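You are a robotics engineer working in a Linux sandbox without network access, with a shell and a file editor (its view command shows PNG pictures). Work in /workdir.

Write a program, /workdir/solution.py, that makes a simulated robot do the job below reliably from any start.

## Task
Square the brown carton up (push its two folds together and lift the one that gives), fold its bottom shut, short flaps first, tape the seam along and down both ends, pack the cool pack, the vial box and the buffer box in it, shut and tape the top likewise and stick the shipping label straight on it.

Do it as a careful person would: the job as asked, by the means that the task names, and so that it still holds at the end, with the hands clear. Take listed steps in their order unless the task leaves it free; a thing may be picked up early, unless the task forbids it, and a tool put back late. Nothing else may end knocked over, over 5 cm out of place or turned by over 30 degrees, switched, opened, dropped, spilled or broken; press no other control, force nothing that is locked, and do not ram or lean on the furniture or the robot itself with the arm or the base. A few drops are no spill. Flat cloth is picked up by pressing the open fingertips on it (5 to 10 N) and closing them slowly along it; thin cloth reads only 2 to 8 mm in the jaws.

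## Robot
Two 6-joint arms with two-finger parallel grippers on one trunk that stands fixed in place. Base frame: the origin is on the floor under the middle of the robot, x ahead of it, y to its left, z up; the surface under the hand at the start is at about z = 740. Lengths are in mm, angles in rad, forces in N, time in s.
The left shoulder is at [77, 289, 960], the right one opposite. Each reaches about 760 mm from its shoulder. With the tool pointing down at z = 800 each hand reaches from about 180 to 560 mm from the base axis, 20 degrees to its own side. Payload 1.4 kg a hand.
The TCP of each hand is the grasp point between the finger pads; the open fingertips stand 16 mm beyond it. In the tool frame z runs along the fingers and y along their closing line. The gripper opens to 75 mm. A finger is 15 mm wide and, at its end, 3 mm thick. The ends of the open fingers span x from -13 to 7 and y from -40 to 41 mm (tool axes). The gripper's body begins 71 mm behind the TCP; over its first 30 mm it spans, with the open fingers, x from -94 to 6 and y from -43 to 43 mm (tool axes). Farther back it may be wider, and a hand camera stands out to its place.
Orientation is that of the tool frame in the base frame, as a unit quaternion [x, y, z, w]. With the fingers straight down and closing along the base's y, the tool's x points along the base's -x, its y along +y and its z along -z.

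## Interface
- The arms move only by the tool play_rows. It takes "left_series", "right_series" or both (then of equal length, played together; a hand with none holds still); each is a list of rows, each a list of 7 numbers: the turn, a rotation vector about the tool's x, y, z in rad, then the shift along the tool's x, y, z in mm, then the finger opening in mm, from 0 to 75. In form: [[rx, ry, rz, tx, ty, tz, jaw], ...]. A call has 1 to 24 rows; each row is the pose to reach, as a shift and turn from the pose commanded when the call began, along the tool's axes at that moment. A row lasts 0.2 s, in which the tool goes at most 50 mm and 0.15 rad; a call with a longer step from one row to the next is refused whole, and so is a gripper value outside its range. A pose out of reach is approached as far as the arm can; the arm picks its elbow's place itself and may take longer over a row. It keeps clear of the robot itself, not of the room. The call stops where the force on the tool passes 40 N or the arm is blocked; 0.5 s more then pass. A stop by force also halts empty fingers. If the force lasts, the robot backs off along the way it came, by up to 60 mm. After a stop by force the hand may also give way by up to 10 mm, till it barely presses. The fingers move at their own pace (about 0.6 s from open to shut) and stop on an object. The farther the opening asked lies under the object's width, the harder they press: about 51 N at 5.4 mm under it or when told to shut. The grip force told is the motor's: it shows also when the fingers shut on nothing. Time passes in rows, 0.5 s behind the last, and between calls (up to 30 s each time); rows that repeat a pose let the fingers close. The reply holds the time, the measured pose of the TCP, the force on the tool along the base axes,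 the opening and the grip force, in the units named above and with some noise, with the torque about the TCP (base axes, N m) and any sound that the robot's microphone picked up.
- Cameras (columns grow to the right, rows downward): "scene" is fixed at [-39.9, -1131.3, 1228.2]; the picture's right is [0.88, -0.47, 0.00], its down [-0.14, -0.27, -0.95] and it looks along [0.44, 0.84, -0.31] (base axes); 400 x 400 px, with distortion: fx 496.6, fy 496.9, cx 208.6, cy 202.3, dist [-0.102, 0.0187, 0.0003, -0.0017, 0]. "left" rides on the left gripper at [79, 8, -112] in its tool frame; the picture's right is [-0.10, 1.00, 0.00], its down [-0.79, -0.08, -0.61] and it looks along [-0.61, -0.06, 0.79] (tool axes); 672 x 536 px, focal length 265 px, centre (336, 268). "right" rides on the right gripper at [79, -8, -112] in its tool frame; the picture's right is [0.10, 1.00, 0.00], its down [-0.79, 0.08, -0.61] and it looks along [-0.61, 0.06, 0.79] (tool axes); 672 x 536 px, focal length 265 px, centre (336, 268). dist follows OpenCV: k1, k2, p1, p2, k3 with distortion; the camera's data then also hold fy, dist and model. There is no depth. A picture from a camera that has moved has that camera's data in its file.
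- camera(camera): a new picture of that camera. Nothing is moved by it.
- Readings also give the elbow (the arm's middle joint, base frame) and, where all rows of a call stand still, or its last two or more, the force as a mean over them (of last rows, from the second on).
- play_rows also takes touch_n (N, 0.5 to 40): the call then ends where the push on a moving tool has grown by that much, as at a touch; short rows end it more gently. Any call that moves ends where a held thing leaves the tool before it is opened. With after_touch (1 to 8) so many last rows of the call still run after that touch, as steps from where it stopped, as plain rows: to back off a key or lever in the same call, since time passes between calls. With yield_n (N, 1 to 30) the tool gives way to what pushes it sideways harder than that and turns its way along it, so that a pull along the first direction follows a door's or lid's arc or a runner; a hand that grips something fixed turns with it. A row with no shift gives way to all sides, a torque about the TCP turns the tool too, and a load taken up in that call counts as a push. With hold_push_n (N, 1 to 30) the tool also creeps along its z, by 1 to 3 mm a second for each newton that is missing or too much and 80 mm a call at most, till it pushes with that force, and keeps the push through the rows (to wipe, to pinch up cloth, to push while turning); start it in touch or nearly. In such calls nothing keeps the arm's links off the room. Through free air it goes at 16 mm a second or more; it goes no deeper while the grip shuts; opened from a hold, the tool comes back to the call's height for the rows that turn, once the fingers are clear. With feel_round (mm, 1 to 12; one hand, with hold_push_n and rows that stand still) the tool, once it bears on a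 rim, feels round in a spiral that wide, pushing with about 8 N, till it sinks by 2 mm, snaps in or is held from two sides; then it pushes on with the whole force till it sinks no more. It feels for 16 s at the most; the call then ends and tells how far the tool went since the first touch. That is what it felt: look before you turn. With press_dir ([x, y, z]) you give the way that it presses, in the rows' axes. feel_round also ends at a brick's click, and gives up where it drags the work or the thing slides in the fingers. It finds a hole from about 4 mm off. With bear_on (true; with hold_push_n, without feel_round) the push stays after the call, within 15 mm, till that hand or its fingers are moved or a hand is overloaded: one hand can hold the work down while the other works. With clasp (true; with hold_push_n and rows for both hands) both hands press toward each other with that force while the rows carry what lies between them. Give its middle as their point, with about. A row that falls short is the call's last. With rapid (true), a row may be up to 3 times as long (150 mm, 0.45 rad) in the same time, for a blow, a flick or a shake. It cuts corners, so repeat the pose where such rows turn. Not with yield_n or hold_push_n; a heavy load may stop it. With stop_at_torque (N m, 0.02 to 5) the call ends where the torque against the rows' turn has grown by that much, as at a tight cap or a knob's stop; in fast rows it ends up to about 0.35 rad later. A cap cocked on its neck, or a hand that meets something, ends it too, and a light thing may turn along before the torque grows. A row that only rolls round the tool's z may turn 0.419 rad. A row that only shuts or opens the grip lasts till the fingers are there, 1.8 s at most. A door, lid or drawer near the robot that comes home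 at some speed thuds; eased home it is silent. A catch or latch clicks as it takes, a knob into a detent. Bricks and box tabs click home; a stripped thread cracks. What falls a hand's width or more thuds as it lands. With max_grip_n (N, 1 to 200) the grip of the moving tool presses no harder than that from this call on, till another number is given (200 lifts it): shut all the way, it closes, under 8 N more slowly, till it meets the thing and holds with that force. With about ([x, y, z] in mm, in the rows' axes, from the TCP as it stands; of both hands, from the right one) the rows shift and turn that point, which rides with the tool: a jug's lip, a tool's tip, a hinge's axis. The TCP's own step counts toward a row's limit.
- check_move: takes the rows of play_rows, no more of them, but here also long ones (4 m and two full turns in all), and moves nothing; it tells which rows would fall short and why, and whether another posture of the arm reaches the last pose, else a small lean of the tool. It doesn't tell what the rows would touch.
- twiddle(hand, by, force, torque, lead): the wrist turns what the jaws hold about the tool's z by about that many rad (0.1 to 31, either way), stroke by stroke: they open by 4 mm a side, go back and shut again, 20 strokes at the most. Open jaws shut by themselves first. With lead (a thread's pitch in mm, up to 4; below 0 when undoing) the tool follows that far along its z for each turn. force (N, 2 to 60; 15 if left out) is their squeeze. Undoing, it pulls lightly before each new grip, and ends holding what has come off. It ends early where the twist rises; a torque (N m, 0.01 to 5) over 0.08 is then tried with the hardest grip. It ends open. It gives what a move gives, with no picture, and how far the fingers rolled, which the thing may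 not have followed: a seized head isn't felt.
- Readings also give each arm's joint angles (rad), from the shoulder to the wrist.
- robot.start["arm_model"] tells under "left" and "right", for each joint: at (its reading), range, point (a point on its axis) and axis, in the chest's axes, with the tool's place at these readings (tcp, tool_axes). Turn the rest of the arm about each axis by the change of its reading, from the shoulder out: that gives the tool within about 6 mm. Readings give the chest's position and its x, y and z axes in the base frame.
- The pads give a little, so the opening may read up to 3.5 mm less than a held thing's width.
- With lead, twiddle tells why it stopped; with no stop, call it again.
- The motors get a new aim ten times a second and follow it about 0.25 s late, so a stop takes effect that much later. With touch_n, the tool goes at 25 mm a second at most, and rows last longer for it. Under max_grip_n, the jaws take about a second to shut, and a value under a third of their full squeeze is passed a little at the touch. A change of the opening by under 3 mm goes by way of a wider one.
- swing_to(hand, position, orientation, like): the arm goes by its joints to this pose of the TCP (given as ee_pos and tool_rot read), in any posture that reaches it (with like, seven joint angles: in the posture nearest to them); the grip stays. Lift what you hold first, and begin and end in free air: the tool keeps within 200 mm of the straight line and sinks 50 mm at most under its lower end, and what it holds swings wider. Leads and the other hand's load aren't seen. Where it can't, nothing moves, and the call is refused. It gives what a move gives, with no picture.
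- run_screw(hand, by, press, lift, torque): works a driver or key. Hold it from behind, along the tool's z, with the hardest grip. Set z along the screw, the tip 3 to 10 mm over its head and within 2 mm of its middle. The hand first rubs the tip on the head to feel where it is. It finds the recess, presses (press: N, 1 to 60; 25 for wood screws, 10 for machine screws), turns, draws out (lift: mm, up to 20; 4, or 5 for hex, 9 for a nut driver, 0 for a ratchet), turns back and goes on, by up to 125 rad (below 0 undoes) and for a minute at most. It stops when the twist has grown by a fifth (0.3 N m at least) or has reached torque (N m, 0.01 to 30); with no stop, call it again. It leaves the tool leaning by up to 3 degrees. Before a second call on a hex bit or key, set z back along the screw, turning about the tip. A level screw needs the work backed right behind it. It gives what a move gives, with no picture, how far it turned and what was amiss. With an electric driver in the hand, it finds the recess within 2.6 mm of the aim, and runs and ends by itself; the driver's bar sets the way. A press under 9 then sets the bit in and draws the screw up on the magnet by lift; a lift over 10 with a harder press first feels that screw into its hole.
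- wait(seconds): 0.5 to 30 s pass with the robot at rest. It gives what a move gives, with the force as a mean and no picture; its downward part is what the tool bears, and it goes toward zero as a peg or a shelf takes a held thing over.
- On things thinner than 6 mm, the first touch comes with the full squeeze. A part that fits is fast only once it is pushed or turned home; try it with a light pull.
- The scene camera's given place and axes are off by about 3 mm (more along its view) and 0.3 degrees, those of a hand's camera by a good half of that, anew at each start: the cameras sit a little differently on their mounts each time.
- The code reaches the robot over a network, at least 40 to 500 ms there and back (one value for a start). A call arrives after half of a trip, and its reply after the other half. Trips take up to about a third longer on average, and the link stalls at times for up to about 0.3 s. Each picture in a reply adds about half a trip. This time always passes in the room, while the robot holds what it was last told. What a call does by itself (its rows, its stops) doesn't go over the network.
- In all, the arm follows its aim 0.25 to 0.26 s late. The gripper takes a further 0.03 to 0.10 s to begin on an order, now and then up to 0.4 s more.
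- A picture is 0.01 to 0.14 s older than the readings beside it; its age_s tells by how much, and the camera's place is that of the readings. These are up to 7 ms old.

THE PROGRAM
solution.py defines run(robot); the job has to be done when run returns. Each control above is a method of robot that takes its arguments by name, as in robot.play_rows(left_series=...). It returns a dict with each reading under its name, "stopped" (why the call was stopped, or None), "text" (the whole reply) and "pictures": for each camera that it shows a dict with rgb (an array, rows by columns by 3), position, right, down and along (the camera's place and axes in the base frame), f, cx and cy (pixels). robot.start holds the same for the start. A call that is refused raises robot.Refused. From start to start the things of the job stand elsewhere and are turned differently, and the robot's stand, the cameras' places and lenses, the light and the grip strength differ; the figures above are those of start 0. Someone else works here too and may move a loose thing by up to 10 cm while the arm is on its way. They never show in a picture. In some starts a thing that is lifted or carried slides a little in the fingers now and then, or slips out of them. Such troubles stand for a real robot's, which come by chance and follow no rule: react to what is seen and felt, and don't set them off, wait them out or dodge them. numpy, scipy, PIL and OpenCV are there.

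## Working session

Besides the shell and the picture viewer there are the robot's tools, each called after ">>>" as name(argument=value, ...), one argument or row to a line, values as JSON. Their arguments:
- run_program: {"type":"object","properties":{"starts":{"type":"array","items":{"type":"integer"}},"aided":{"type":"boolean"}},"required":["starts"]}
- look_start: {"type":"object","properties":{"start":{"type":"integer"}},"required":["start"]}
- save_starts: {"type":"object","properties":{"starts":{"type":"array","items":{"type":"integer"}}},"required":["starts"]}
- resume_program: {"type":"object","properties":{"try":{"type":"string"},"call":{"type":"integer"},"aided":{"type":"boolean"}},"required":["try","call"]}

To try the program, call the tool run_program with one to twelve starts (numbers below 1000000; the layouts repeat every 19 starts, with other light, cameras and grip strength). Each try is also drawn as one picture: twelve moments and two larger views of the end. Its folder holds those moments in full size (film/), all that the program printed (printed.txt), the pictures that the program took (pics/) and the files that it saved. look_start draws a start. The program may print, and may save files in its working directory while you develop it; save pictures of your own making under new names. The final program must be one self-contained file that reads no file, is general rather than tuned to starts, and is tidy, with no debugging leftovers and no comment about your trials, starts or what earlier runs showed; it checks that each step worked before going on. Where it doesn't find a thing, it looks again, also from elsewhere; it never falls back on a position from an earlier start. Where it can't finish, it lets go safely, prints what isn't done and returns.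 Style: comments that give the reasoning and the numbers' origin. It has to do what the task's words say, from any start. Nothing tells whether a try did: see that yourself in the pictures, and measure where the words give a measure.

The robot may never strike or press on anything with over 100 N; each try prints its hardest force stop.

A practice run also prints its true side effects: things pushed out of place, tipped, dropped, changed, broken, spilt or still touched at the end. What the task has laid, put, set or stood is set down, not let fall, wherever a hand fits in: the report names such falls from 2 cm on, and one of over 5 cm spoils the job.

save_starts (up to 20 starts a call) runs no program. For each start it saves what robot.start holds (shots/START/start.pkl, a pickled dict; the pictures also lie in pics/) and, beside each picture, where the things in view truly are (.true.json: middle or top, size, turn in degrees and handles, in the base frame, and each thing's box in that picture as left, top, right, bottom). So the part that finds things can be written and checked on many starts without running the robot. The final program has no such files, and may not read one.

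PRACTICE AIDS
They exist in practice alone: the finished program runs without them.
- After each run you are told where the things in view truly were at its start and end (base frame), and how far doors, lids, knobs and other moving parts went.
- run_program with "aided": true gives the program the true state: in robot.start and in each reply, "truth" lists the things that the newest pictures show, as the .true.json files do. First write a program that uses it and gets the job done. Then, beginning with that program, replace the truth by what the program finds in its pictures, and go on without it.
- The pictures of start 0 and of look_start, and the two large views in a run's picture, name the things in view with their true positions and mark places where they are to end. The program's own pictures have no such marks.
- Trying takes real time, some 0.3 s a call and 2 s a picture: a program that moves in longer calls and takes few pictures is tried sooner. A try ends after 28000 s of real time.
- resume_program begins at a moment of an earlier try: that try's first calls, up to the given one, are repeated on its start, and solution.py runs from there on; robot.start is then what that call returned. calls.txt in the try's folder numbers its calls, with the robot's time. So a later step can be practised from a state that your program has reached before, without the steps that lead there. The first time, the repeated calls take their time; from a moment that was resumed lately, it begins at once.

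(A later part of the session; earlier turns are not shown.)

```bash
cd /workdir; cat src/m_plan.py src/z_job.py; cat dev/harness.py
```

```text
# ------------------------------------------------------------- making room

# Where the carton's middle is in each stance. Both arms reach all their poses best at these
# places, and still do with them shifted by up to 20 mm.
PLACES = {stance: Pose((x, y, TABLE)) for stance, (x, y) in
          {'lying': (378, -10), 'stilts': (388, 0), 'lying shut': (398, 10), 'upright': (373, 20)}.items()}


def filled(frame, half_x, half_y, heights=(5,)):
    points = np.vstack([plane(frame + up * Z, (-half_x, -half_y), (half_x + 1, half_y + 1), 18).reshape(-1, 3) for up in heights]
                       + [Block(frame, (-half_x, -half_y, heights[0]), (half_x, half_y, heights[-1])).balls()[:, :3]])
    return np.c_[points, np.zeros(len(points))]


def low(parts):
    """Of sets of balls, those that things on the table may meet."""
    balls = np.vstack(parts)
    return balls[balls[:, 2] - balls[:, 3] < TABLE + 110]


def squaring_zone(body, F):
    """Balls that fill the room which the walls and the hands sweep in squaring up."""
    box = Box(F, 'lying')
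    hands = [(stop_pose(F, 1, shift=shift), 0) for shift in ((0, 0, 0), (0, 25, 8), (0, 80, 50))]
    hands += [(poke_pose(F, (3, -285, 1)), 0), (raise_pose(F, 1, 15, 22), 50)]
    hands += [(clasp_pose(arm, box, box, 0, 25), OPEN) for arm in body.both]
    return low([placed(pose, hand_balls(jaw)) for pose, jaw in hands]
               + [filled(F @ Pose((0, -SHORT, 0)), 127, 187), filled(F @ Pose((0, -60, 0)), 127, 175, (40, 75)),
                  filled(F @ Pose((0, LEFT_FOLD, 0), rx(rad(30))) @ Pose((0, SHORT, 0)), 127, SHORT)])


def work_zone(body):
    """Likewise for the carton, the hands and the gun in tipping, turning and taping."""
    boxes = [Box(frame, stance) for stance, frame in PLACES.items()]
    hands = [clasp_pose(arm, box, goal, share, gap) for arm in body.both for box, goal in zip(boxes, boxes[1:])
             for share, gap in ((0, 25), (0.25, 0), (0.5, 0), (0.75, 0), (1, 25))]
    return low([placed(pose, hand_balls(OPEN)) for pose in hands]
               + [placed(gun_frame(boxes[3].lid, y, z), Gun(Pose()).balls()) for y, z in ((-139, -52), (-165, -20))]
               + [filled(PLACES[stance] @ Pose(R=rz(yaw)), SHORT + BOARD, LONG + BOARD, (5, 70))
                  for stance in ('stilts', 'upright') for yaw in rad(np.arange(0, 180, 20))]
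               + [filled(PLACES['lying shut'] - 40 * X, 95, LONG + BOARD, (5, 70))])


class Plan:
    """The places for the work, as near to the best ones as the feeder, the leaflet and the
    table's edge allow, and the room that it takes up."""

    def __init__(self, body, ground):
        self.ground, fixed = ground, [body.things['label'], body.things['leaflet']]

        def freedom(zone, near_side):
            return min(gap_to(fixed, zone), ground.gap(near_side[None]), 14)

        zone = work_zone(body)
        shift = max((vec(x, y, 0) for x in range(-20, 21, 5) for y in range(-20, 21, 5)), key=lambda shift: freedom(
            zone + np.r_[shift, 0], PLACES['stilts'].p + shift - SHORT * X) - 0.2 * np.linalg.norm(shift))
        self.places = {stance: frame + shift for stance, frame in PLACES.items()}
        best = self.places['lying']
        local = placed(best.inv(), squaring_zone(body, best))

        def merit(F):
            room = min(body.right.room(raise_pose(F, 1, WALL_PEAK)), body.left.room(stop_pose(F, 1, 30, (0, 130, 140))))
            return freedom(placed(F, local), F @ (-55, 0, 0)) + 100 * min(room, 0.15) - np.dot(F.gap(best), (0.04, 12))

        F = max((Pose(best.p + (x, y, 0), rz(rad(yaw))) for x in range(-75, 16, 15) for y in range(-30, 31, 10)
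                 for yaw in range(-20, 11, 5)), key=merit)
        self.places['flat'] = F @ Pose((0, -SHORT, 0))
        self.zone = np.vstack([zone + np.r_[shift, 0], placed(F, local)])
        self.carton = Box(self.places['upright'], 'upright')
        self.home = self.station = None     # of the gun


def drag_way(body, plan):
    """Stops for the flat carton's middle on the way to its place that keep it off the things
    that stay; the least gap to these; and balls that fill the room that it sweeps."""
    start, goal = body.things['carton'].middle, plan.places['flat']
    fixed, rim = others(body, 'carton', *ITEMS), Block(Pose(), (-127, -187, 0), (127, 187, 12)).balls()
    allowed = [min(10, thing.gap(placed(start, rim)) - 1) for thing in fixed]

    def frames(way):
        return [a.toward(b, t) for a, b in zip([start] + way, way) for t in np.linspace(0, 1, int(max(a.gap(b) / vec(15, 0.08))) + 2)]

    def spare(way):
        swept = np.vstack([placed(frame, rim) for frame in frames(way)])
        return min(0, min(thing.gap(swept) - gap for thing, gap in zip(fixed, allowed)))

    ways = [[goal]] + [[Pose(start.toward(goal, share).p + (x, y, 0), start.toward(goal, turn).R), goal]
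                       for x, y in sorted(itertools.product((0, -25, 25, -50), (0, 40, 80)), key=np.linalg.norm)
                       for share, turn in ((1, 0), (0.5, 0), (0, 0), (0.5, 1), (1, 0.5))]
    way = ways[0] if spare(ways[0]) == 0 else max(ways, key=spare)
    return way, spare(way), np.vstack([filled(frame, 127, 187) for frame in frames(way)[::2] + [goal]])


def at_packing(body, plan, name):
    """What will stand about when it is this item's turn to be packed."""
    return others(body, 'carton', *list(BERTHS)[:list(BERTHS).index(name) + 1]) + [plan.carton]


def parking(body, plan, name, keep_out, arm, grip):
    """A frame for an item outside some room, from which it can be packed later; or None."""
    item, things = body.things[name], others(body, name)
    ground, spots = plan.ground, plane(Pose((0, 0, TABLE)), (190, -560), (590, 560), 12).reshape(-1, 3)
    spots = spots[np.hypot(*(spots - arm_base(arm.hand))[:, :2].T) < 530]
    room = np.minimum(2 * ground.room, ground.room_among(keep_out, item.size[2] + 10))
    options = []
    for turn in map(rz, rad((0, 45, 90, 135))):
        balls = placed(Pose(R=turn), item.balls()) + np.c_[spots, np.zeros(len(spots))][:, None]
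        # Between two items there has to be room for a finger as well.
        gaps = np.min([ground.gaps(balls, room)] + [thing.gaps(balls.reshape(-1, 4)).reshape(len(spots), -1) - 12 * isinstance(thing, Item)
                                                    for thing in things], axis=(0, 2))
        for spot, gap in zip(spots[gaps > 6], gaps[gaps > 6]):
            for frame in (Pose(spot, turn), Pose(spot, turn @ rz(np.pi))):
                reach = arm.room(frame @ grip + 10 * Z)
                if reach > 0.15:
                    options.append((min(gap, 22) + 30 * min(reach, 0.4) - 0.01 * np.linalg.norm(spot - item.frame.p), frame))
    for _, frame in sorted(options, key=lambda option: -option[0]):
        if hand_gap(things, frame @ grip, item_jaw(item)) > 6 and item_grips(body, item.moved(frame), at_packing(body, plan, name)):
            return frame
    return None


def park(body, plan, name, keep_out):
    """Takes an item out of some room, or at least nearer to that. Returns whether it did anything."""
    item = body.things[name]
    grips = item_grips(body, item, others(body, name))
    for arm, grip in grips:
        frame = parking(body, plan, name, keep_out, arm, grip)
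        if frame:
            if pick(body, name, arm, grip, item_jaw(item), ITEM_FORCE):
                put(body, arm, frame, item_jaw(item))
            return True
    return False


def gun_station(body, plan, gun):
    """A free place for the gun from which the right hand takes it for taping."""
    right = body.right
    things, rim = others(body, Gun.name), gun.balls()
    keep_out = np.vstack([plan.zone] + [placed(pose, hand_balls(26)) for pose in peel_poses(body.things['label'])[:4]])

    def merit(frame):
        balls, poses = placed(frame, rim), [frame @ grip for grip in (CARRY, GRIP)]
        room = min(right.room(pose + up * Z) for pose in poses for up in (0, 70))
        if room < 0.1:
            return -1000
        gap = min(gap_to(things, balls), gun.moved(frame).gap(keep_out), plan.ground.gap(balls) + 10,
                  *(hand_gap(things, pose, GUN_JAW) for pose in poses))
        return min(gap, 25) + 60 * min(room, 0.3) - 0.02 * np.linalg.norm(frame @ Gun.HUB - (420, -410, TABLE)) - 5 * abs(frame.yaw - rad(70))

    frame = max((Pose(vec(x, y, TABLE) - rz(yaw) @ Gun.HUB * (1, 1, 0), rz(yaw)) for x in range(300, 481, 20)
                 for y in range(-560, -359, 25) for yaw in rad((55, 70, 85, 100))), key=merit)
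    if merit(frame) < 0:
        raise Failed('there is no room for the tape gun')
    return frame


def station_gun(body, plan):
    """Carries the gun to its station unless it lies there. Its home is where it is first taken from."""
    if plan.station is None or max(body.things[Gun.name].frame.gap(plan.station) / vec(25, 0.2)) > 1:
        take_gun(body, CARRY)
        gun = body.right.thing
        plan.home = plan.home or gun.frame
        plan.station = gun_station(body, plan, gun)
        put(body, body.right, plan.station, GUN_JAW)


def review(body):
    """Looks the table over and measures the loose things anew."""
    views = [view for y in (260, -40, -380) for view in look_round(body, vec(420, y, TABLE), 330, body.both)]
    for name in ('carton', Gun.name, 'label', *ITEMS):
        refind(body, name, nearest(views, body.things[name].frame.p, 4), body.both)


def packable(body, plan, name):
    item, things = body.things[name], at_packing(body, plan, name)
    return bool(item_grips(body, item, things)) or haul_way(body, plan.ground, item, things) is not None


def clear_one(body, plan, keep_out, for_packing):
    """Moves one item that lies in some room or, with for_packing, could not be packed from where
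    it lies. Returns whether there was any."""
    names = [name for name in ITEMS if body.things[name].gap(keep_out) < 4 or for_packing and not packable(body, plan, name)]
    if not names:
        return False
    if not (any(park(body, plan, name, np.vstack([keep_out, plan.zone])) for name in names)
            or any(haul(body, plan.ground, name) for name in names if not item_grips(body, body.things[name], others(body, name)))
            or not for_packing and any(park(body, plan, name, keep_out) for name in names)):
        raise Failed('there is no room to put the items aside')
    return True


def make_room(body, plan):
    """Slides the flat carton to its place and puts everything else out of the work's way."""
    reviewed = False
    for _ in range(30):
        flat = body.things['carton']
        if max(flat.middle.gap(plan.places['flat']) / vec(13, rad(6))) > 1:
            way, spare, swept = drag_way(body, plan)
            if spare < -6 and plan.station is None:
                station_gun(body, plan)
            elif not clear_one(body, plan, swept, False):
                drag(body, way[0])
                refind(body, 'carton', look_round(body, body.things['carton'].middle.p, 330, body.both), body.both)
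        elif plan.station is None:
            station_gun(body, plan)
        elif not clear_one(body, plan, plan.zone, True):
            if reviewed:
                return
            review(body)
            reviewed = True
    raise Failed('the table cannot be cleared')


# ------------------------------------------------------------------- the job

def survey(body, plan, again):
    """Looks the table over with both hands, learns the arms' errors from that, and finds the things."""
    body.things = dict(UNSEEN)
    rest(body, body.left)
    views = []
    for arm in (body.right, body.left):
        for pose in survey_poses(body, arm):
            travel(body, {arm: pose}, OPEN)
            views.append(snap_view(body, arm))
        rest(body, arm)
    pairs = match_spots(views)
    if calibrate(body, views, pairs) > 1.5:
        raise Failed('the pictures do not agree')
    for arm in body.both:
        balance(arm, views)
    found = {name: find(name, views) for name in ('carton', Gun.name, 'label', *ITEMS)}
    calibrate(body, views, pairs, [thing for name, thing in found.items() if thing and name not in ITEMS], (3, 2, 1.5, 1, 1, 1))
    for name, thing in found.items():
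        if thing is None:
            found[name] = search(body, name, vec(430, 0, TABLE), body.both)
        elif name in ITEMS:
            fit(thing, nearest(views, thing.frame.p, 5), (5, 4, 3))
    ground = Ground(views, found.values())
    body.things = dict(found, leaflet=find_leaflet(views, pairs) or UNSEEN['leaflet'])
    return Plan(body, ground)


def square_up(body, plan, again):
    if isinstance(body.things['carton'], Flat):
        if again:
            review(body)
        make_room(body, plan)
        F = body.things['carton'].frame
        stop = push_folds_together(body, F)
        body.things['carton'] = Box(F, 'lying')
        raise_walls(body, F, 1, stop, 15)
    # A small skew goes when the carton is clasped and its flaps are shut; a greater one is bent out.
    for _ in range(3):
        box = body.things['carton']
        box, _ = measure(body, *[box.skewed(rad(skew)) for skew in (0, -25, 25, -55)])
        if abs(box.x[4]) < rad(10):
            return
        bend_again(body, box)
    raise Failed('the carton does not stay square')


def tip_till(body, plan, stance):
    for _ in range(6):
        box = body.things['carton']
        if box.stance == stance:
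            return
        goal = Box(plan.places[NEXT_STANCE[box.stance]], NEXT_STANCE[box.stance])
        if min(clasp_swing(arm, box, goal)[0] for arm in body.both) < 0.08:
            goal = box.moved(plan.places[box.stance])       # first to where the wrists can make the turn
        clasp(body, goal)
        measure(body, goal, box)
    raise Failed('the carton cannot be tipped')


def seal_bottom(body, plan, again):
    if again:
        measure(body, body.things['carton'])
    tip_till(body, plan, 'stilts')
    station_gun(body, plan)
    seal(body, plan.places['stilts'].p, packed=False)


def turn_over(body, plan, again):
    measure(body, body.things['carton'])
    tip_till(body, plan, 'upright')


def pack_items(body, plan, again):
    for name in BERTHS:
        if name in body.things:
            measure(body, body.things['carton'])
            pack(body, plan.ground, name)


def seal_top(body, plan, again):
    station_gun(body, plan)
    seal(body, plan.places['upright'].p, packed=True)


def label_carton(body, plan, again):
    frame = stuck_label(body)
    if frame is None:
        align(body, plan.places['upright'].p)
        rest(body, body.left)
        peel(body)
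        stick(body)
        frame = stuck_label(body)
    if frame is None:
        raise Failed('the label is not on the lid')
    smooth(body, frame)


def return_gun(body, plan, again):
    for _ in range(3):
        gun = refind(body, Gun.name, look_round(body, body.things[Gun.name].frame.p, 300, [body.right]), [body.right])
        if max(gun.frame.gap(plan.home or gun.frame) / vec(20, rad(10))) < 1:
            return
        carry_gun(body, plan.home)
    raise Failed('the tape gun is not back in its place')


STEPS = [('squaring the carton up', square_up), ('shutting and taping its bottom', seal_bottom),
         ('turning it over', turn_over), ('packing the three items', pack_items),
         ('shutting and taping its top', seal_top), ('sticking the label on', label_carton)]


def attempt(body, step, plan):
    """Tries a step till it has failed three times, getting the hands clear in between. A thing
    that someone has moved counts less. Returns whether it worked, and its result."""
    troubles = 0
    while troubles < 3:
        try:
            return True, step(body, plan, troubles > 0)
        except (Failed, body.robot.Refused) as why:
            print('Trouble:', why)
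            troubles += 0.4 if isinstance(why, Moved) else 1
        get_clear(body)
    return False, None


def get_clear(body):
    for _ in range(3):
        try:
            return let_go(body)
        except (Failed, body.robot.Refused) as why:
            print('Trouble in getting clear:', why)


def run(robot):
    body = Body(robot)
    left_over = [name for name, _ in STEPS]
    surveyed, plan = attempt(body, survey, None)
    if surveyed:
        for name, step in STEPS:
            if not attempt(body, step, plan)[0]:
                break
            left_over.remove(name)
        if not attempt(body, return_gun, plan)[0]:
            left_over.append('putting the tape gun back')
    get_clear(body)
    print('Not done: ' + '; '.join(left_over) if left_over else 'The carton is packed, taped and labelled.')


# ================================================================ DEV HARNESS
import pickle, os, sys, time, glob, types, traceback
cv2.setNumThreads(1)
np.set_printoptions(precision=1,suppress=True,linewidth=200)
_m=sys.modules['sol']=types.ModuleType('sol')
for _k,_v in list(globals().items()):
    if isinstance(_v,type) and _v.__module__==Pose.__module__ and _k!='Pose' and _v.__module__!='builtins' or _k in('Shape','Flat','Box','Item','Gun','Label','Block','Ground','Plan','Arm','ArmErrors','View'): _v.__module__='sol'; setattr(_m,_k,_v)
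Pose.__module__='sol'; _m.Pose=Pose
D=types.SimpleNamespace(n=0,t=0,truth={},fresh={},views=[],states={},step=0,body=None,plan=None,log=None,depth=0,calls=[],stop=None)
def note(*a):
    if D.log: print(f'#{D.n} t{D.t:.0f}','  '*D.depth,*a,file=D.log,flush=True)
class Spy:
    def __init__(s,robot): s.r=robot; s.start=robot.start; s.Refused=robot.Refused; s.see(robot.start)
    def see(s,r):
        D.t=r.get('t',D.t)
        for t in r.get('truth') or []: D.truth[t['name']]=t; D.fresh[t['name']]=D.n
        if 'left_joint angles' in r: D.key=(round(r['t'],1),*r['left_joint angles'])
        else: D.key=None
    def __getattr__(s,name):
        def f(**k):
            r=getattr(s.r,name)(**k); D.n+=1; s.see(r)
            if name!='camera':
                D.calls.append((D.n,{a:b for a,b in r.items() if a not in('pictures','truth','text')},{a.hand:(a.goal.copy(),a.push.copy()) for a in D.body.both}))
                if r.get('heard'): note('heard',r['heard'])
                if r.get('stopped'): note('STOPPED',r['stopped'])
            return r
        return f
def keep():
    b=D.body
    if D.key and D.plan and not any(a.push.any() for a in b.both):
        D.states[D.key]=pickle.dumps(dict(n=D.n,step=D.step,arms=b.arms,things=b.things,plan={k:v for k,v in vars(D.plan).items() if k not in('ground','zone')},truth=D.truth))
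def dump():
    pickle.dump(D.states,open('states.pkl','wb')); pickle.dump(D.views,open('views.pkl','wb')); pickle.dump(D.calls,open('calls.pkl','wb'))
    if D.plan: pickle.dump((D.plan.ground.room.astype(np.float16),D.plan.zone),open('plan.pkl','wb'))
def tpose(t,z=None): return Pose((*t['centre'][:2],t['centre'][2] if z is None else z),rz(rad(t.get('yaw',0))))
def flat_truth(T):
    if 'brown carton' in T: t=T['brown carton']; return Pose((*t['centre'][:2],TABLE),rz(rad(t['yaw']+90)))
    for k,off in (('left',35),('back',-150),('right',-185)):
        w=T.get(f'brown carton {k} wall')
        if w: Q=rz(np.arctan2(-w['axis'][1],-w['axis'][0])); return Pose(vec(*w['centre'][:2],TABLE)-Q@(0,off,0),Q)
def off(s,T=None):
    T=T or D.truth
    if s is None: return 'none'
    o='%s %.1f° s%.2f'%(s.frame.p[:2],deg(s.frame.yaw),s.support)
    try:
        if isinstance(s,Box):
            o=s.stance+' '+o+' sk %.1f fl %s'%(deg(s.x[4]),deg(s.x[5:]).round())
            l,r=(vec(*T[f'brown carton {k} wall']['centre']) for k in('left','right')); d=l-r
            o+=' | err %s %.1f° walls %s'%(s.middle.p-(l+r)/2,deg(wrap(s.frame.yaw-np.arctan2(d[1],d[0])+np.pi/2,np.pi)),T['brown carton left wall']['now'])
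            for e in('bottom','top'): o+=' '+e[0]+' '+','.join('%d'%T[f'brown carton {k} {e} flap']['now'] for k in('left','right','front','back'))
            return o
        if isinstance(s,Flat): F,per=flat_truth(T),2*np.pi
        elif isinstance(s,Gun): F,per=tpose(T['red tape gun']),2*np.pi
        elif isinstance(s,Label): F,per=tpose(T['shipping label'])@Pose(R=rz(np.pi/2)),np.pi
        else: F,per=tpose(T[s.name]),np.pi
        return o+' | err %s %.1f°'%(s.frame.p[:2]-F.p[:2],deg(wrap(s.frame.yaw-F.yaw,per)))
    except (KeyError,AttributeError): return o
def brief(x):
    if isinstance(x,Arm): return x.hand
    if isinstance(x,Pose): return '%s@%.0f'%(x.p.round(),deg(x.yaw))
    if isinstance(x,Shape): return off(x)
    if isinstance(x,(str,bool,int,float,np.bool_)): return str(x)
    if isinstance(x,np.ndarray) and x.size<8: return str(x)
    if isinstance(x,tuple) and x and isinstance(x[0],Shape): return off(x[0])
    return ''
def traced(name,args=True,save=False):
    f=globals()[name]
    def g(*a,**k):
        if save: keep()
        if args: note('>',name,*[brief(x) for x in a if not isinstance(x,Shape)])
        if D.stop==name: raise SystemExit
        D.depth+=1; n=D.n
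        try: r=f(*a,**k)
        finally: D.depth-=1
        if brief(r): note('=',name,*([] if args else [x for x in a if isinstance(x,str)]+[f'(from {n})']),brief(r))
        return r
    globals()[name]=g
for _k in 'pick put haul drag push_folds_together raise_walls bend_again clasp steer fold_short_flaps fold_long_flaps hold_down tape_half lay_in peel stick smooth search let_go review'.split(): traced(_k,save=True)
for _k in 'refind measure taped_halves seen_inside stuck_label'.split(): traced(_k,False,True)
_gauge=gauge_gun
def gauge_gun(b):
    g=b.right.grasp; _gauge(b); t=D.truth.get('red tape gun')
    note('gauge',(g.inv()@b.right.grasp).p,t and ((b.right.pose@b.right.grasp).inv()@t['centre']-(0,0,29),t['tilt']),b.right.width)
def confirm(body,name,*arms):
    t=body.things[name]; vs=[snap_view(body,a) for a in arms]; o=[]
    for v in [vs]+[[v] for v in vs]*(len(vs)>1):
        s=fit(t.moved(t.frame),v,(24,16,10,6,4,3)); o.append('s%.2f %s %.1f°'%(s.support,(s.frame.p-t.frame.p)[:2],deg(s.x[2]-t.x[2])))
    note('confirm',name,*o,'||',off(t).split('|')[-1][:26])
    m=__import__('re').search(r'err \[(.*?)\]',off(t))
    if m and np.hypot(*map(float,m.group(1).split()[:2]))>20: raise Moved('truth says moved')
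_snap=snap_view
def snap_view(body,arm):
    v=_snap(body,arm); D.views.append(dict(n=D.n,hand=arm.hand,f=v.f,q=v.q,lean=v.lean,weight=v.weight,hidden=cv2.imencode('.png',np.uint8(v.hidden))[1],x=arm.errors.x,white=arm.white,truth={k:t for k,t in D.truth.items() if D.fresh.get(k)==D.n},things=pickle.dumps(body.things))); return v
_attempt=attempt
def attempt(body,step,*a):
    def traced_step(*a):
        try: return step(*a)
        except (Failed,body.robot.Refused) as e: note('FAILED',e,' < '.join(f'{f.name}:{f.lineno}' for f in traceback.extract_tb(e.__traceback__)[::-1] if f.name not in('g','traced_step'))); raise
    D.step=step.__name__; note('STEP',D.step); keep()
    if D.stop==D.step: raise SystemExit
    r=_attempt(body,traced_step,*a)
    if D.step=='survey' and r[0]:
        D.plan=r[1]; note('places',D.plan.places['stilts'].p,brief(D.plan.places['flat']))
        for k,s in body.things.items():
            if isinstance(s,Shape): note(k,off(s))
    dump(); return r
_run=run; _Body=Body; _survey=survey
def resume(robot,body):
    for f in sorted(glob.glob('/workdir/runs/*/states.pkl'),key=os.path.getmtime,reverse=True):
        try: S=pickle.load(open(f,'rb'))
        except Exception: continue
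        if D.key in S: break
    else: raise RuntimeError('no state')
    S=pickle.loads(S[D.key]); D.n=S['n']; D.truth=S['truth']|D.truth
    for h,a in body.arms.items(): vars(a).update(vars(S['arms'][h]))
    body.things=S['things']; plan=Plan.__new__(Plan); vars(plan).update(S['plan']); plan.ground=Ground.__new__(Ground); plan.ground.grid=whole_table()
    room,plan.zone=pickle.load(open(f.replace('states','plan'),'rb')); plan.ground.room=room.astype(np.float32); D.plan=plan
    return S['step']
def run(robot):
    global Body,survey
    D.log=open('log.txt','w'); spy=Spy(robot); t0=time.time(); body=D.body=_Body(spy); Body=lambda r:body
    try:
        if D.t>0:
            step=resume(robot,body); names=[s.__name__ for _,s in STEPS]
            if 'custom' in globals(): return custom(body,D.plan)
            del STEPS[:names.index(step) if step in names else len(names)]
            def survey(*a): return D.plan
        _run(spy)
    except SystemExit: print('dev stop')
    except Exception: traceback.print_exc(); note(traceback.format_exc())
    finally: keep(); dump(); import resource; note('end real %.0f cpu %.0f rss %.0f'%(time.time()-t0,time.process_time(),resource.getrusage(0).ru_maxrss/1e3))
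```

```bash
cd /workdir; cat dev/rv.py dev/lg.sh dev/calls.py tmp/t5.py tmp/t6.py dev/mk.sh; cat dev/data.py | head -80
```

```text
exec(open('/workdir/dev/data.py').read())
def rviews(d,a=0,b=99999):
    """views of a run by call number"""
    S=pickle.load(open(f'/workdir/runs/{d}/views.pkl','rb'))
    files=[f for f in sorted(glob.glob(f'/workdir/runs/{d}/pics/*.png'),key=lambda f:int(os.path.basename(f).split('_')[0])) if '/000_' not in f]
    files=files[len(files)-len(S):] if len(files)>=len(S) else None
    out={}
    for s,f in zip(S,files):
        if a<=s['n']<=b:
            assert s['hand'] in f
            arm=Arm.__new__(Arm); arm.hand=s['hand']; arm.side=SIDE[arm.hand]; arm.errors=ArmErrors(arm.hand); arm.errors.x=s['x']; arm.white=s['white']
            v=View.__new__(View); v.arm=arm; v.rgb=np.array(Image.open(f).convert('RGB')); v.f=s['f']; v.q=s['q']; v.lean=s['lean']; v.weight=s['weight']; v.tones={}
            v.hidden=cv2.imdecode(s['hidden'],0)>0; v.update(); v.truth=s['truth']; v.things=pickle.loads(s['things']); v.n=s['n']; out[s['n']]=v
    return out
def true_box(T,stance):
    l,r=(vec(*T[f'brown carton {k} wall']['centre']) for k in('left','right')); d=l-r
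    yaw=wrap(np.arctan2(d[1],d[0])-np.pi/2,np.pi); m=(l+r)/2
    return Box(Pose((*m[:2],TABLE),rz(yaw)),stance)
def rstate(d,n):
    S=[pickle.loads(s) for s in pickle.load(open(f'/workdir/runs/{d}/states.pkl','rb')).values()]
    s=min(S,key=lambda s:abs(s['n']-n)); b=Body.__new__(Body); b.arms=s['arms']; b.both=b.left,b.right=tuple(b.arms.values()); b.things=s['things']; b.heard=[]
    return b,s
def synth(b,arm,pose):
    v=View.__new__(View); v.arm=arm; v.f=265.; v.q=arm.joints(pose); v.lean=np.zeros(6); v.weight=arm.weight(v.q); v.update(); arm.width=75; v.hidden=v.robot_mask(b); return v
def info(v,shape):
    solids=shape.solids(); blend,pixels,normals=outline(v,solids); count=len(shape.x)
    if not len(pixels): return np.zeros((count,count)),0
    points=blend@np.vstack(solids); local=(points-v.pose.p)@v.pose.R
    bp=np.c_[normals,-(normals*local[:,:2]).sum(axis=1)/local[:,2]]@v.pose.R.T*v.f/local[:,2:]
    S=np.c_[(bp*(blend@shape.slopes())).sum(axis=2).T,np.cross(bp,points-v.pose.p)/1000,-bp]
    B=S.T@S*0.1
    sh=np.linalg.solve(B[count:,count:]+np.diag([1/36]*3+[1/4]*3),B[count:,:count]).T
    return B[:count,:count]-sh@B[count:,:count],len(pixels)
#!/bin/bash
# lg.sh RUN START [from-call] [to-call]
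awk -v a=${3:-72} -v b=${4:-9999} '{n=substr($1,2)+0; if(n>=a && n<=b) print}' /workdir/runs/$1_start$2/log.txt | grep -v "pick True\|> pick\|> put\|= refind\|> let_go" | sed 's/the move was stopped: //; s/; the commanded pose is now the measured one//; s/  */ /g' | cut -c1-${W:-210}
import sys; sys.path.insert(0,'/workdir/dev')
from lib import *
np.set_printoptions(precision=0,suppress=True,linewidth=220)
d,a,b=sys.argv[1],int(sys.argv[2]),int(sys.argv[3]); hands=sys.argv[4:] or list(SIDE)
for n,r,g in pickle.load(open(f'/workdir/runs/{d}/calls.pkl','rb')):
    if a<=n<=b and 'left_width' in r:
        o=f'#{n} t{r["t"]:.1f}'
        for h in hands:
            q=np.delete(np.array(r[h+'_joint angles']),2); p=forward(h,q)
            o+=f' | {h[0]} {p.p} w{r[h+"_width"]:.1f} g{r[h+"_grip_force"]:.0f} F{np.array(r[h+"_ft_force"])} q{np.round(1000*q).astype(int)}'
        print(o,r.get('heard') or '',(r.get('stopped') or '')[:60])
import sys; sys.path.insert(0,'/workdir/dev')
from lib import *
np.set_printoptions(precision=0,suppress=True,linewidth=220)
d,a,b,h=sys.argv[1],int(sys.argv[2]),int(sys.argv[3]),sys.argv[4]
for n,r,g in pickle.load(open(f'/workdir/runs/{d}/calls.pkl','rb')):
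    if a<=n<=b and 'left_width' in r:
        q=np.delete(np.array(r[h+'_joint angles']),2); p=forward(h,q); G=forward(h,g[h][0])
        print(n,'t%.1f'%r['t'],p.p,'goal',G.p,'dq',1000*(q-g[h][0]),'push',1000*g[h][1],'F',np.array(r[h+'_ft_force']),r.get('heard') or '',[(k[:30],v) for k,v in r.items() if k not in ('t','stopped','heard','call') and not k.startswith(('left_','right_','chest'))])
exec(open('/workdir/dev/rv.py').read())
ims=[]
for spec in sys.argv[1:]:
    d,n=spec.split(':'); n=int(n)
    V=rviews(d,n-2,n)
    for v in list(V.values())[-2:]:
        ims.append(cv2.resize(v.rgb[0:270,190:480][::-1,::-1],None,fx=1.2,fy=1.2)); cv2.putText(ims[-1],f'{d[4:]} {v.n} {v.arm.hand}',(3,14),0,.5,(255,255,0),1)
save([np.clip(i*1.35,0,255) for i in ims],4)
#!/bin/bash
cd /workdir; cat src/*.py dev/harness.py $1 > solution.py; python3 -m py_compile solution.py
exec(open('/workdir/dev/lib.py').read())
from PIL import Image
class Stub:
    def __init__(s,start): s.start=start
def load(run):
    log=pickle.load(open(f'/workdir/runs/{run}/log.pkl','rb')); S=pickle.load(open(f'/workdir/runs/{run}/shots.pkl','rb'))
    files=[f for f in sorted(glob.glob(f'/workdir/runs/{run}/pics/*.png')) if '/000_' not in f]
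    b=Body(Stub(log[0])); V=[]; T={}
    for d in log:
        for t in d.get('truth') or []: T[t['name']]=t
    for v,f in zip(S,files):
        a=b.arms[v['cam']]; a.lean=v['lean']; o=b.arms[OTHER[a.hand]]; o.q=v['other']; a.width=75
        V.append(View(b,a,dict(v['raw'],rgb=np.array(Image.open(f).convert('RGB')))))
    return b,V,T
def save(ims,cols,f='/workdir/tmp/m.png',scale=1):
    ims=list(ims); ims+= [np.zeros_like(ims[0])]*(-len(ims)%cols)
    W=np.vstack([np.hstack(ims[i:i+cols]) for i in range(0,len(ims),cols)])
    Image.fromarray(cv2.resize(W.astype(np.uint8),None,fx=scale,fy=scale,interpolation=cv2.INTER_AREA)).save(f)
def plan_grid(x0=120,x1=800,y0=-760,y1=700,s=2.,z=TABLE):
    A,B=np.meshgrid(np.arange(x1,x0,-s),np.arange(y1,y0,-s),indexing='ij'); return np.dstack([A,B,np.full_like(A,z)])
def median_ortho(V,G):
    S=[]
    for v in V:
        im,ok=v.sample(v.rgb,G); im=im.astype(np.float32); im[~ok]=np.nan; S.append(im)
    import warnings; warnings.simplefilter('ignore')
    return np.nan_to_num(np.nanmedian(S,0))
def loadcal(n,key='P'):
    b,V,T=load(f'{RUNS[n]}_start{n}'); P,x=pickle.load(open(f'/workdir/tmp/{key}_{n}.pkl','rb'))
    for h in x: b.arms[h].errors.x=x[h].copy()
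    for v in V: v.update()
    return b,V,T,P
def tpose(t,z=None): return Pose((*t['centre'][:2],t['centre'][2] if z is None else z),rz(rad(t.get('yaw',0))))
def true_frames(T):
    o={}
    o['flat']=flat_truth(T)
    for k in ITEMS: o[k]=tpose(T[k],TABLE)
    o['gun']=tpose(T['red tape gun'],TABLE); o['label']=tpose(T['shipping label'],TABLE)@Pose(R=rz(np.pi/2)); return o
def err(s,F,period=2*np.pi): return 'none' if s is None else '%s %.1f° s%.2f'%(s.frame.p[:2]-F.p[:2],deg(wrap(s.frame.yaw-F.yaw,period)),s.support)
def draw(v,shapes,reach=3):
    im=v.rgb.copy()
    for s in shapes:
        if s is None: continue
        for p in outline(v,s.solids())[1]: cv2.circle(im,tuple(np.round(p).astype(int)),1,(0,255,0),-1)
    return im

def flat_truth(T):
    if 'brown carton' in T: t=T['brown carton']; return Pose((*t['centre'][:2],TABLE),rz(rad(t['yaw']+90)))
    for k,off in (('left',35),('back',-150),('right',-185)):
        w=T.get(f'brown carton {k} wall')
        if w: Q=rz(np.arctan2(-w['axis'][1],-w['axis'][0])); return Pose(vec(*w['centre'][:2],TABLE)-Q@(0,off,0),Q)
RUNS={n:'068' for n in (1,6,11,14,18)}|{n:'069' for n in (0,2,3,4,5,7,8)}
def loadw(n):
    b,V,T,P=loadcal(n); x,S,lf,g=pickle.load(open(f'/workdir/tmp/W_{n}.pkl','rb'))
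    for h in x: b.arms[h].errors.x=x[h].copy()
    for v in V: v.update()
    for a in b.both: balance(a,V)
    return b,V,T,P,S,lf,g
```

```bash
cd /workdir; W=170 dev/lg.sh 075 10 | grep -v confirm | cut -c1-175 | head -150
```

```text
#87 t204 > drag [378. -85. 740.]@0
#120 t275 > review 
#134 t304 > push_folds_together [386. -17. 740.]@2
#152 t338 = push_folds_together 111.77536235940663
#152 t338 > raise_walls [386. -17. 740.]@2 1 111.77536235940663 15
#166 t379 = measure (from 163) lying [385.8 3.1] 2.4° s0.95 sk 1.2 fl [ -1. -2. -11. -1.] | err [ 0.3 4.1 -0.7] -0.4° walls 91.1 b 0,0,0,0 t 0,0,0,0
#166 t379 STEP seal_bottom
#166 t379 > clasp 
#182 t424 = measure (from 178) stilts [387.2 -0.2] 1.7° s0.95 sk -2.2 fl [ 1. 4. 1. -1.] | err [-0.8 3.8 0.4] -0.3° walls 87.5 b 0,0,0,0 t 0,0,0,0
#185 t427 = measure (from 182) stilts [387.3 -0.3] 1.7° s0.96 sk -2.3 fl [ 2. 3. 0. -1.] | err [-0.7 3.7 0.3] -0.4° walls 87.5 b 0,0,0,0 t 0,0,0,0
#185 t427 > fold_short_flaps 152
#200 t475 = measure (from 197) stilts [390.1 0.2] 3.3° s0.95 sk -2.0 fl [62. 60. -0. -1.] | err [-0.9 3.7 0.1] -0.3° walls 87.7 b 88,86,0,0 t 0,0,0,0
#200 t475 > fold_long_flaps False
#223 t519 = measure (from 219) stilts [392.8 1.3] 2.8° s0.94 sk -0.8 fl [90. 90. 76. 82.] | err [0.3 5.3 0. ] -0.6° walls 88.4 b 90,90,90,90 t 0,0,-1,2
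#223 t519 > tape_half 
#235 t545 gauge [-0.2 -0.3 0.6] (array([-1.2, 2. , -2.4]), 91) 21.8
#240 t557 heard rip, rip, rip
#241 t560 heard rip, rip
#244 t567 heard rip, rip
#246 t573 heard snap
#259 t597 = measure (from 255) stilts [391.5 -0.6] 2.9° s0.97 sk -1.7 fl [75. 76. 91. 55.] | err [-0.5 3.4 -0.1] -0.2° walls 88.2 b 91,90,90,90 t 0,0,0,1
#259 t597 > fold_long_flaps False
#282 t640 = measure (from 278) stilts [378.7 4. ] 2.9° s0.99 sk -1.0 fl [90. 90. 92. 77.] | err [ 0.2 5. -0.6] -0.5° walls 88.2 b 90,90,90,90 t 0,0,-1,2
#282 t640 > tape_half 
#296 t668 gauge [-0.2 -0.5 1.4] (array([-2.2, 2.8, -2.7]), 91) 21.6
#299 t677 heard rip, rip
#300 t680 heard rip, rip
#303 t687 heard rip, rip
#305 t693 heard snap
#317 t716 = measure (from 313) stilts [377.6 2.7] 3.1° s0.97 sk -1.8 fl [90. 91. 92. 84.] | err [-0.4 4.2 -0.2] 0.0° walls 88.2 b 90,90,90,90 t 0,0,0,1
#317 t716 = taped_halves (from 317) [False True]
#317 t716 > steer [388. 0. 740.] 2.040401472938542 [78.5 38. 0. ] [1. 0. 0.]
#330 t748 = measure (from 327) stilts [376. -4.3] -37.9° s0.96 sk -2.7 fl [85. 86. 90. 91.] | err [0.5 2.2 0.3] -0.1° walls 88.2 b 89,89,90,90 t 0,0,0,0
#330 t748 = taped_halves (from 330) [False False]
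#330 t748 > steer [388. 0. 740.] 0.6610150699738853 [-25. 113.5 0. ] [0. 1. 0.]
#340 t772 = measure (from 337) stilts [380.2 3.2] 4.4° s0.97 sk -1.6 fl [79. 79. 91. 89.] | err [-0.8 3.7 0.4] -0.3° walls 88.2 b 89,89,90,90 t 0,0,0,0
#340 t772 > hold_down 
#345 t785 > tape_half 
#358 t811 gauge [-0.3 -0.5 1.7] (array([-1.9, 2.5, -2.1]), 90) 22.2
#361 t821 heard rip, rip
#362 t824 heard rip, rip
#365 t831 heard rip, rip
#367 t837 heard snap
#380 t861 = measure (from 376) stilts [381.1 2.9] 4.4° s0.98 sk -1.6 fl [90. 90. 90. 89.] | err [0.1 3.4 0.4] -0.3° walls 88.2 b 90,90,90,90 t 0,0,0,0
#380 t861 = taped_halves (from 380) [ True True]
#380 t861 STEP turn_over
#383 t864 = measure (from 380) stilts [380.9 3.2] 4.5° s0.91 sk -2.0 fl [89. 90. 90. 89.] | err [-0.1 3.7 0.2] -0.1° walls 88.2 b 90,90,90,90 t 0,0,0,0
#383 t864 > clasp 
#399 t904 = measure (from 395) lying shut [381.5 7.6] 0.0° s0.97 sk 1.7 fl [-1. -2. 1. -1.] | err [ 0.5 3.6 -0.8] -0.5° walls 88.2 b 90,90,90,90 t 0,0,0,-1
#399 t904 > clasp 
#415 t946 = measure (from 411) upright [372.6 21.5] -1.5° s0.93 sk 1.8 fl [ 3. 5. 1. -2.] | err [-0.4 4. 0.1] -0.5° walls 88.2 b 89,89,90,90 t 1,0,1,-1
#415 t946 STEP pack_items
#418 t949 = measure (from 415) upright [372.2 21.2] -1.5° s0.95 sk 2.3 fl [ 2. 5. 1. -2.] | err [-0.8 3.7 -0. ] -0.5° walls 88.2 b 89,89,90,90 t 1,0,1,-1
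#430 t975 > lay_in left
#441 t1002 = seen_inside cool pack (from 438) True
#445 t1012 = measure (from 441) upright [372.7 21.6] -1.5° s0.96 sk 1.9 fl [ 2. 5. 1. -2.] | err [-0.3 4.1 -0.1] -0.5° walls 88.2 b 89,89,90,90 t 1,0,1,-1
#455 t1038 > lay_in left
#467 t1071 = seen_inside vial box (from 464) True
#471 t1081 = measure (from 467) upright [372.7 21.5] -1.5° s0.95 sk 2.1 fl [ 2. 5. 1. -2.] | err [-0.3 4. -0.2] -0.4° walls 88.2 b 89,89,90,90 t 1,0,1,-1
#471 t1081 > haul buffer box
#483 t1105 = haul True
#496 t1130 > lay_in left
#508 t1159 heard thud
#510 t1163 = seen_inside buffer box (from 507) True
#510 t1163 STEP seal_top
#514 t1173 = measure (from 510) upright [373.9 21.5] -1.5° s0.94 sk 2.0 fl [ 2. 5. 1. -2.] | err [-0.6 4. -0.3] -0.2° walls 88.2 b 89,89,90,90 t 1,0,1,-1
#514 t1173 > fold_short_flaps 103
#529 t1217 = measure (from 526) upright [374.2 21.4] -1.5° s0.97 sk 2.0 fl [61. 61. 0. -2.] | err [-0.3 3.9 -0.7] -0.2° walls 88.2 b 89,89,90,90 t 63,62,1,-1
#529 t1217 > fold_long_flaps True
#566 t1297 = measure (from 562) upright [371.7 17.4] -7.1° s0.92 sk 1.5 fl [84. 84. 25. 74.] | err [ 2.2 6.4 -0.8] -0.6° walls 88.9 b 89,89,90,90 t 90,90,90,90
#566 t1297 FAILED a long flap has slipped from under the hand fold_long_flaps:1944 < seal:2081 < seal_top:2602
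#574 t1314 = measure (from 570) upright [370.1 14.9] -6.9° s0.96 sk -0.1 fl [76. 76. 51. 51.] | err [ 0.6 3.9 -1. ] -0.5° walls 88.9 b 89,89,90,90 t 87,87,52,52
#574 t1314 > fold_long_flaps False
#596 t1356 = measure (from 592) upright [360.6 21.6] -8.9° s0.93 sk 1.3 fl [89. 90. 89. 95.] | err [ 1.6 6.6 -1.1] -0.2° walls 88.9 b 89,89,90,90 t 90,90,85,90
#596 t1356 > tape_half 
#611 t1386 gauge [ 0.2 -0. 1.9] (array([-2.9, 1.8, -2.2]), 92) 21.9
#615 t1398 heard rip, snap, rip, rip
#616 t1401 heard rip, rip
#619 t1408 heard rip, rip
#621 t1413 heard snap
#634 t1442 = measure (from 629) upright [359.4 19. ] -9.2° s0.95 sk -0.1 fl [79. 79. 90. 90.] | err [ 0.4 3.5 -1.1] -0.5° walls 88.9 b 89,89,90,90 t 90,90,90,90
#634 t1442 = taped_halves (from 634) [False True]
#634 t1442 > steer [373. 20. 740.] 2.2557533568595316 [78.5 38. 0. ] [1. 0. 0.]
#647 t1477 = measure (from 644) upright [367.5 20.3] -43.3° s0.99 sk 0.2 fl [84. 85. 90. 91.] | err [ 0. 2.8 -0.1] -0.1° walls 88.9 b 89,89,90,90 t 89,89,90,90
#647 t1477 = taped_halves (from 647) [False False]
#647 t1477 > steer [373. 20. 740.] 0.7553560596085305 [-25. 113.5 0. ] [0. 1. 0.]
#657 t1503 = measure (from 654) upright [364. 21.3] 2.3° s0.96 sk 1.5 fl [75. 89. 91. 92.] | err [-0. 2.8 0. ] -0.3° walls 88.9 b 89,89,90,90 t 89,89,90,90
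#657 t1503 > hold_down 
#665 t1519 > tape_half 
#681 t1555 gauge [ 0.5 -0.2 1.9] (array([-2.1, 1.5, -2.1]), 91) 21.9
#684 t1565 heard rip, rip, rip
#685 t1568 heard rip, rip
#688 t1574 heard rip, rip
#690 t1580 heard snap
#703 t1610 = measure (from 698) upright [364.3 22.9] 2.3° s0.98 sk 1.9 fl [73. 90. 89. 90.] | err [ 0.3 4.4 -0.1] -0.3° walls 88.9 b 89,89,90,90 t 90,90,90,89
#703 t1610 = taped_halves (from 703) [ True True]
#703 t1610 STEP label_carton
#706 t1614 = measure (from 703) upright [364.4 22.7] 2.3° s0.96 sk 2.2 fl [72. 90. 89. 90.] | err [ 0.4 4.2 -0.1] -0.2° walls 88.9 b 89,89,90,90 t 90,90,90,89
#708 t1623 > peel 
#725 t1660 > stick 
#741 t1697 = measure (from 738) upright [365.3 23. ] 2.7° s0.86 sk 2.1 fl [69. 91. 90. 89.] | err [ 0.3 4.5 -0.3] -0.4° walls 88.9 b 89,89,90,90 t 89,89,90,89
#741 t1697 = stuck_label (from 738) [329. 27. 844.]@92
#741 t1697 > smooth [329. 27. 844.]@92
#748 t1722 STEP return_gun
#774 t1774 end real 2587 cpu 135 rss 294
```

```bash
cd /workdir; cat runs/075_*/log.txt | grep "= measure" | sed 's/.* s\([01]\.[0-9]\).*/\1/' | sort | uniq -c; grep "= measure" runs/075_*/log.txt | grep " s0.[0-7]" | sed 's/runs.075_//; s/log.txt://; s/  */ /g' | cut -c1-200; cat src/e_calibration.py
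```

```text
      3 0.5
      1 0.6
      1 0.7
     36 0.8
    181 0.9
      2 1.0
start13/#382 t776 = measure (from 378) stilts [360.6 7.4] -1.0° s0.78 sk 0.8 fl [91. 90. 84. 87.] | err [0.6 3.4 1.1] -0.0° walls 90.4 b 90,90,90,90 t 1,0,0,2
start13/#425 t859 = measure (from 419) stilts [ 468.6 -485.9] 1.1° s0.53 sk 15.6 fl [91. 90. 84. 87.] | err [ 109.1 -634.9 2.5] 1.9° walls 90.3 b 90,90,90,90 t 1,0,0,1
start3/#549 t1084 = measure (from 542) stilts [375.6 173.1] 6.2° s0.59 sk 10.7 fl [79. 77. 75. 70.] | err [-3.4 19.1 0.7] 0.5° walls 88.7 b 90,90,90,89 t 0,0,1,0
start7/#338 t723 = measure (from 331) stilts [381.5 152.4] 0.1° s0.65 sk 1.1 fl [90. 87. 91. 83.] | err [-1.5 9.4 0.3] -0.4° walls 88.5 b 89,89,88,89 t 0,0,-1,1
start7/#402 t866 = measure (from 396) stilts [ 473.7 -476.9] 0.2° s0.53 sk 15.1 fl [89. 86. 90. 68.] | err [ 79.2 -621.9 0.5] -0.0° walls 87.8 b 89,89,89,90 t 0,0,0,0


# --------------------------------------------------------------- calibration
# The readings come from the motors, and the hands truly stand some degrees off them. The errors
# of both arms are fitted so that the rays to matching spots of any two pictures meet, and, once
# things of known size have been found on the table, so that their outlines fit too.

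ERROR_MEAN = np.r_[np.zeros(7), -8, np.zeros(13), 4, 4, np.zeros(10), 1.5, 1.5, 3]
ERROR_SPREAD = np.r_[[3] * 3, [1.5] * 3, [12] * 3, [20] * 3, [12] * 3, [50] * 3, [2] * 3, [4] * 3, [2.5] * 12]


def match_spots(views):
    """For all pairs of views: the two views' numbers and the rays, in the cameras' axes."""
    sift = cv2.SIFT_create(1200, contrastThreshold=0.015)
    found = []
    for view in views:
        spots, codes = sift.detectAndCompute(cv2.cvtColor(view.rgb, cv2.COLOR_RGB2GRAY), (~view.hidden).astype(np.uint8))
        if len(spots) < 10:
            found.append(None)
        else:   # OpenCV's doubled first octave shifts its spots by a quarter pixel.
            found.append((view.rays(np.array([spot.pt for spot in spots]) - 0.25),
                          np.sqrt(codes / codes.sum(axis=1, keepdims=True))))
    pairs = []
    for i, j in itertools.combinations([k for k in range(len(views)) if found[k]], 2):
        like = found[i][1] @ found[j][1].T
        best, two = like.argmax(axis=1), np.partition(like, -2, axis=1)[:, -2:]
        sure = (like.argmax(axis=0)[best] == np.arange(len(best))) & (1 - two[:, 1] < 0.6 * (1 - two[:, 0]))
        if sure.sum() >= 6:
            pairs.append(np.c_[np.tile((i, j), (sure.sum(), 1)), found[i][0][sure], found[j][0][best[sure]]])
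    if not pairs:
        raise Failed('the hand cameras see nothing in common')
    return np.vstack(pairs)


def ray_misses(views, pairs):
    """By how many pixels each pair of rays misses, the derivatives of that by each view's turn
    (mrad) and shift (mm), and whether the rays meet in front of both cameras."""
    i, j = pairs[:, :2].astype(int).T
    places, turns = np.array([view.pose.p for view in views]), np.array([view.pose.R for view in views])
    a, b = np.einsum('nij,nj->ni', turns[i], pairs[:, 2:5]), np.einsum('nij,nj->ni', turns[j], pairs[:, 5:])
    base = places[j] - places[i]
    across_a, across_b, normal = np.cross(base, a), np.cross(b, base), np.cross(a, b)
    scale = views[0].f / np.sqrt((across_a ** 2 + across_b ** 2).sum(axis=1) + 1e-9)
    volume = (base * normal).sum(axis=1)
    by_base = normal - base * (volume / (base * base).sum(axis=1))[:, None]
    slopes = np.c_[np.cross(a, across_b) / 1000, -by_base, np.cross(b, across_a) / 1000, by_base] * scale[:, None]
    columns = np.c_[6 * i[:, None] + np.arange(6), 6 * j[:, None] + np.arange(6)]
    matrix = sparse.csr_matrix((slopes.ravel(), columns.ravel(), np.arange(0, slopes.size + 1, 12)),
                               shape=(len(pairs), 6 * len(views)))
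    ahead = ((across_a * normal).sum(axis=1) > 0) & ((across_b * normal).sum(axis=1) < 0)
    return volume * scale, matrix, ahead


def error_slopes(body, views):
    """The derivatives of each view's turn and shift by the errors of both arms."""
    slopes = np.zeros((len(views), 6, 2, 36))
    for side, arm in enumerate(body.arms.values()):
        for k in range(36):
            arm.errors.x[k] += 0.1
            for i, view in enumerate(views):
                if view.arm is arm:
                    pose = arm.errors.tool(view.q, view.lean, view.weight) @ arm.errors.mount()
                    turn = pose.R @ view.pose.R.T
                    slopes[i, :, side, k] = 10 * np.r_[1000 * turn[(2, 0, 1), (1, 2, 0)], pose.p - view.pose.p]
            arm.errors.x[k] -= 0.1
    return slopes.reshape(6 * len(views), 72)


def calibrate(body, views, pairs, shapes=(), scales=(30, 15, 8, 4, 2, 1.5, 1, 1, 1)):
    """Refines the arms' errors and the shapes together, at ever finer scales (pixels).
    Returns the median miss of the rays."""
    arms, count = list(body.arms.values()), 6 * len(views)
    edges = np.cumsum([0] + [len(shape.x) for shape in shapes])
    total = edges[-1]
    for step, scale in enumerate(scales):
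        if step % 3 == 0:
            chain_rule = linalg.block_diag(error_slopes(body, views), np.eye(total))
        normal, gradient = np.zeros((count + total,) * 2), np.zeros(count + total)
        miss, slopes, ahead = ray_misses(views, pairs)
        # Neighbouring spots and outline points share their errors, so each counts for less than one.
        weight = np.where(ahead | (scale > 3), 0.1, 0) / (1 + (miss / scale) ** 2)
        normal[:count, :count] = (slopes.T @ slopes.multiply(weight[:, None])).toarray()
        gradient[:count] = slopes.T @ (weight * miss)
        for shape, first in zip(shapes, edges + count):
            by_corner = shape.slopes()
            for i, view in enumerate(views):
                off, by_shape, by_view, _ = outline_misses(view, shape, by_corner, 2 * scale + 1.5)
                slopes, at = np.c_[by_view, by_shape], np.r_[6 * i + np.arange(6), first + np.arange(len(shape.x))]
                weight = 0.3 / (1 + (off / scale) ** 2)
                normal[np.ix_(at, at)] += slopes.T @ (slopes * weight[:, None])
                gradient[at] += slopes.T @ (weight * off)
        normal, gradient = chain_rule.T @ normal @ chain_rule, chain_rule.T @ gradient
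        spread = np.concatenate([ERROR_SPREAD] * 2 + [shape.spread for shape in shapes])
        drift = np.r_[np.concatenate([arm.errors.x - ERROR_MEAN for arm in arms]), np.zeros(total)]
        # Pictures cannot tell a shift or turn of everything along the table. The hands are
        # within some millimetres of their readings on the whole, which settles that.
        for side, arm in enumerate(arms):
            at = slice(36 * side, 36 * side + 36)
            off, slopes = home_offset(arm)
            normal[at, at] += slopes.T @ slopes / 16
            gradient[at] += slopes.T @ off / 16
        change = -np.linalg.solve(normal + np.diag(spread ** -2.0), gradient + drift / spread ** 2)
        for side, arm in enumerate(arms):
            arm.errors.x += change[36 * side:36 * side + 36]
        for shape, first in zip(shapes, edges + 72):
            shape.x += change[first:first + len(shape.x)]
        for view in views:
            view.update()
    return np.median(np.abs(miss))


def home_offset(arm):
    """True less read TCP in the middle of the arm's range, and its derivatives by the errors."""
    q = inverse(arm.hand, Pose((350, 150 * SIDE[arm.hand], 900), DOWN))
    here, slopes = arm.tool(q).p, np.zeros((3, 36))
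    for k in range(36):
        arm.errors.x[k] += 0.1
        slopes[:, k] = 10 * (arm.tool(q).p - here)
        arm.errors.x[k] -= 0.1
    return here - forward(arm.hand, q).p, slopes
```

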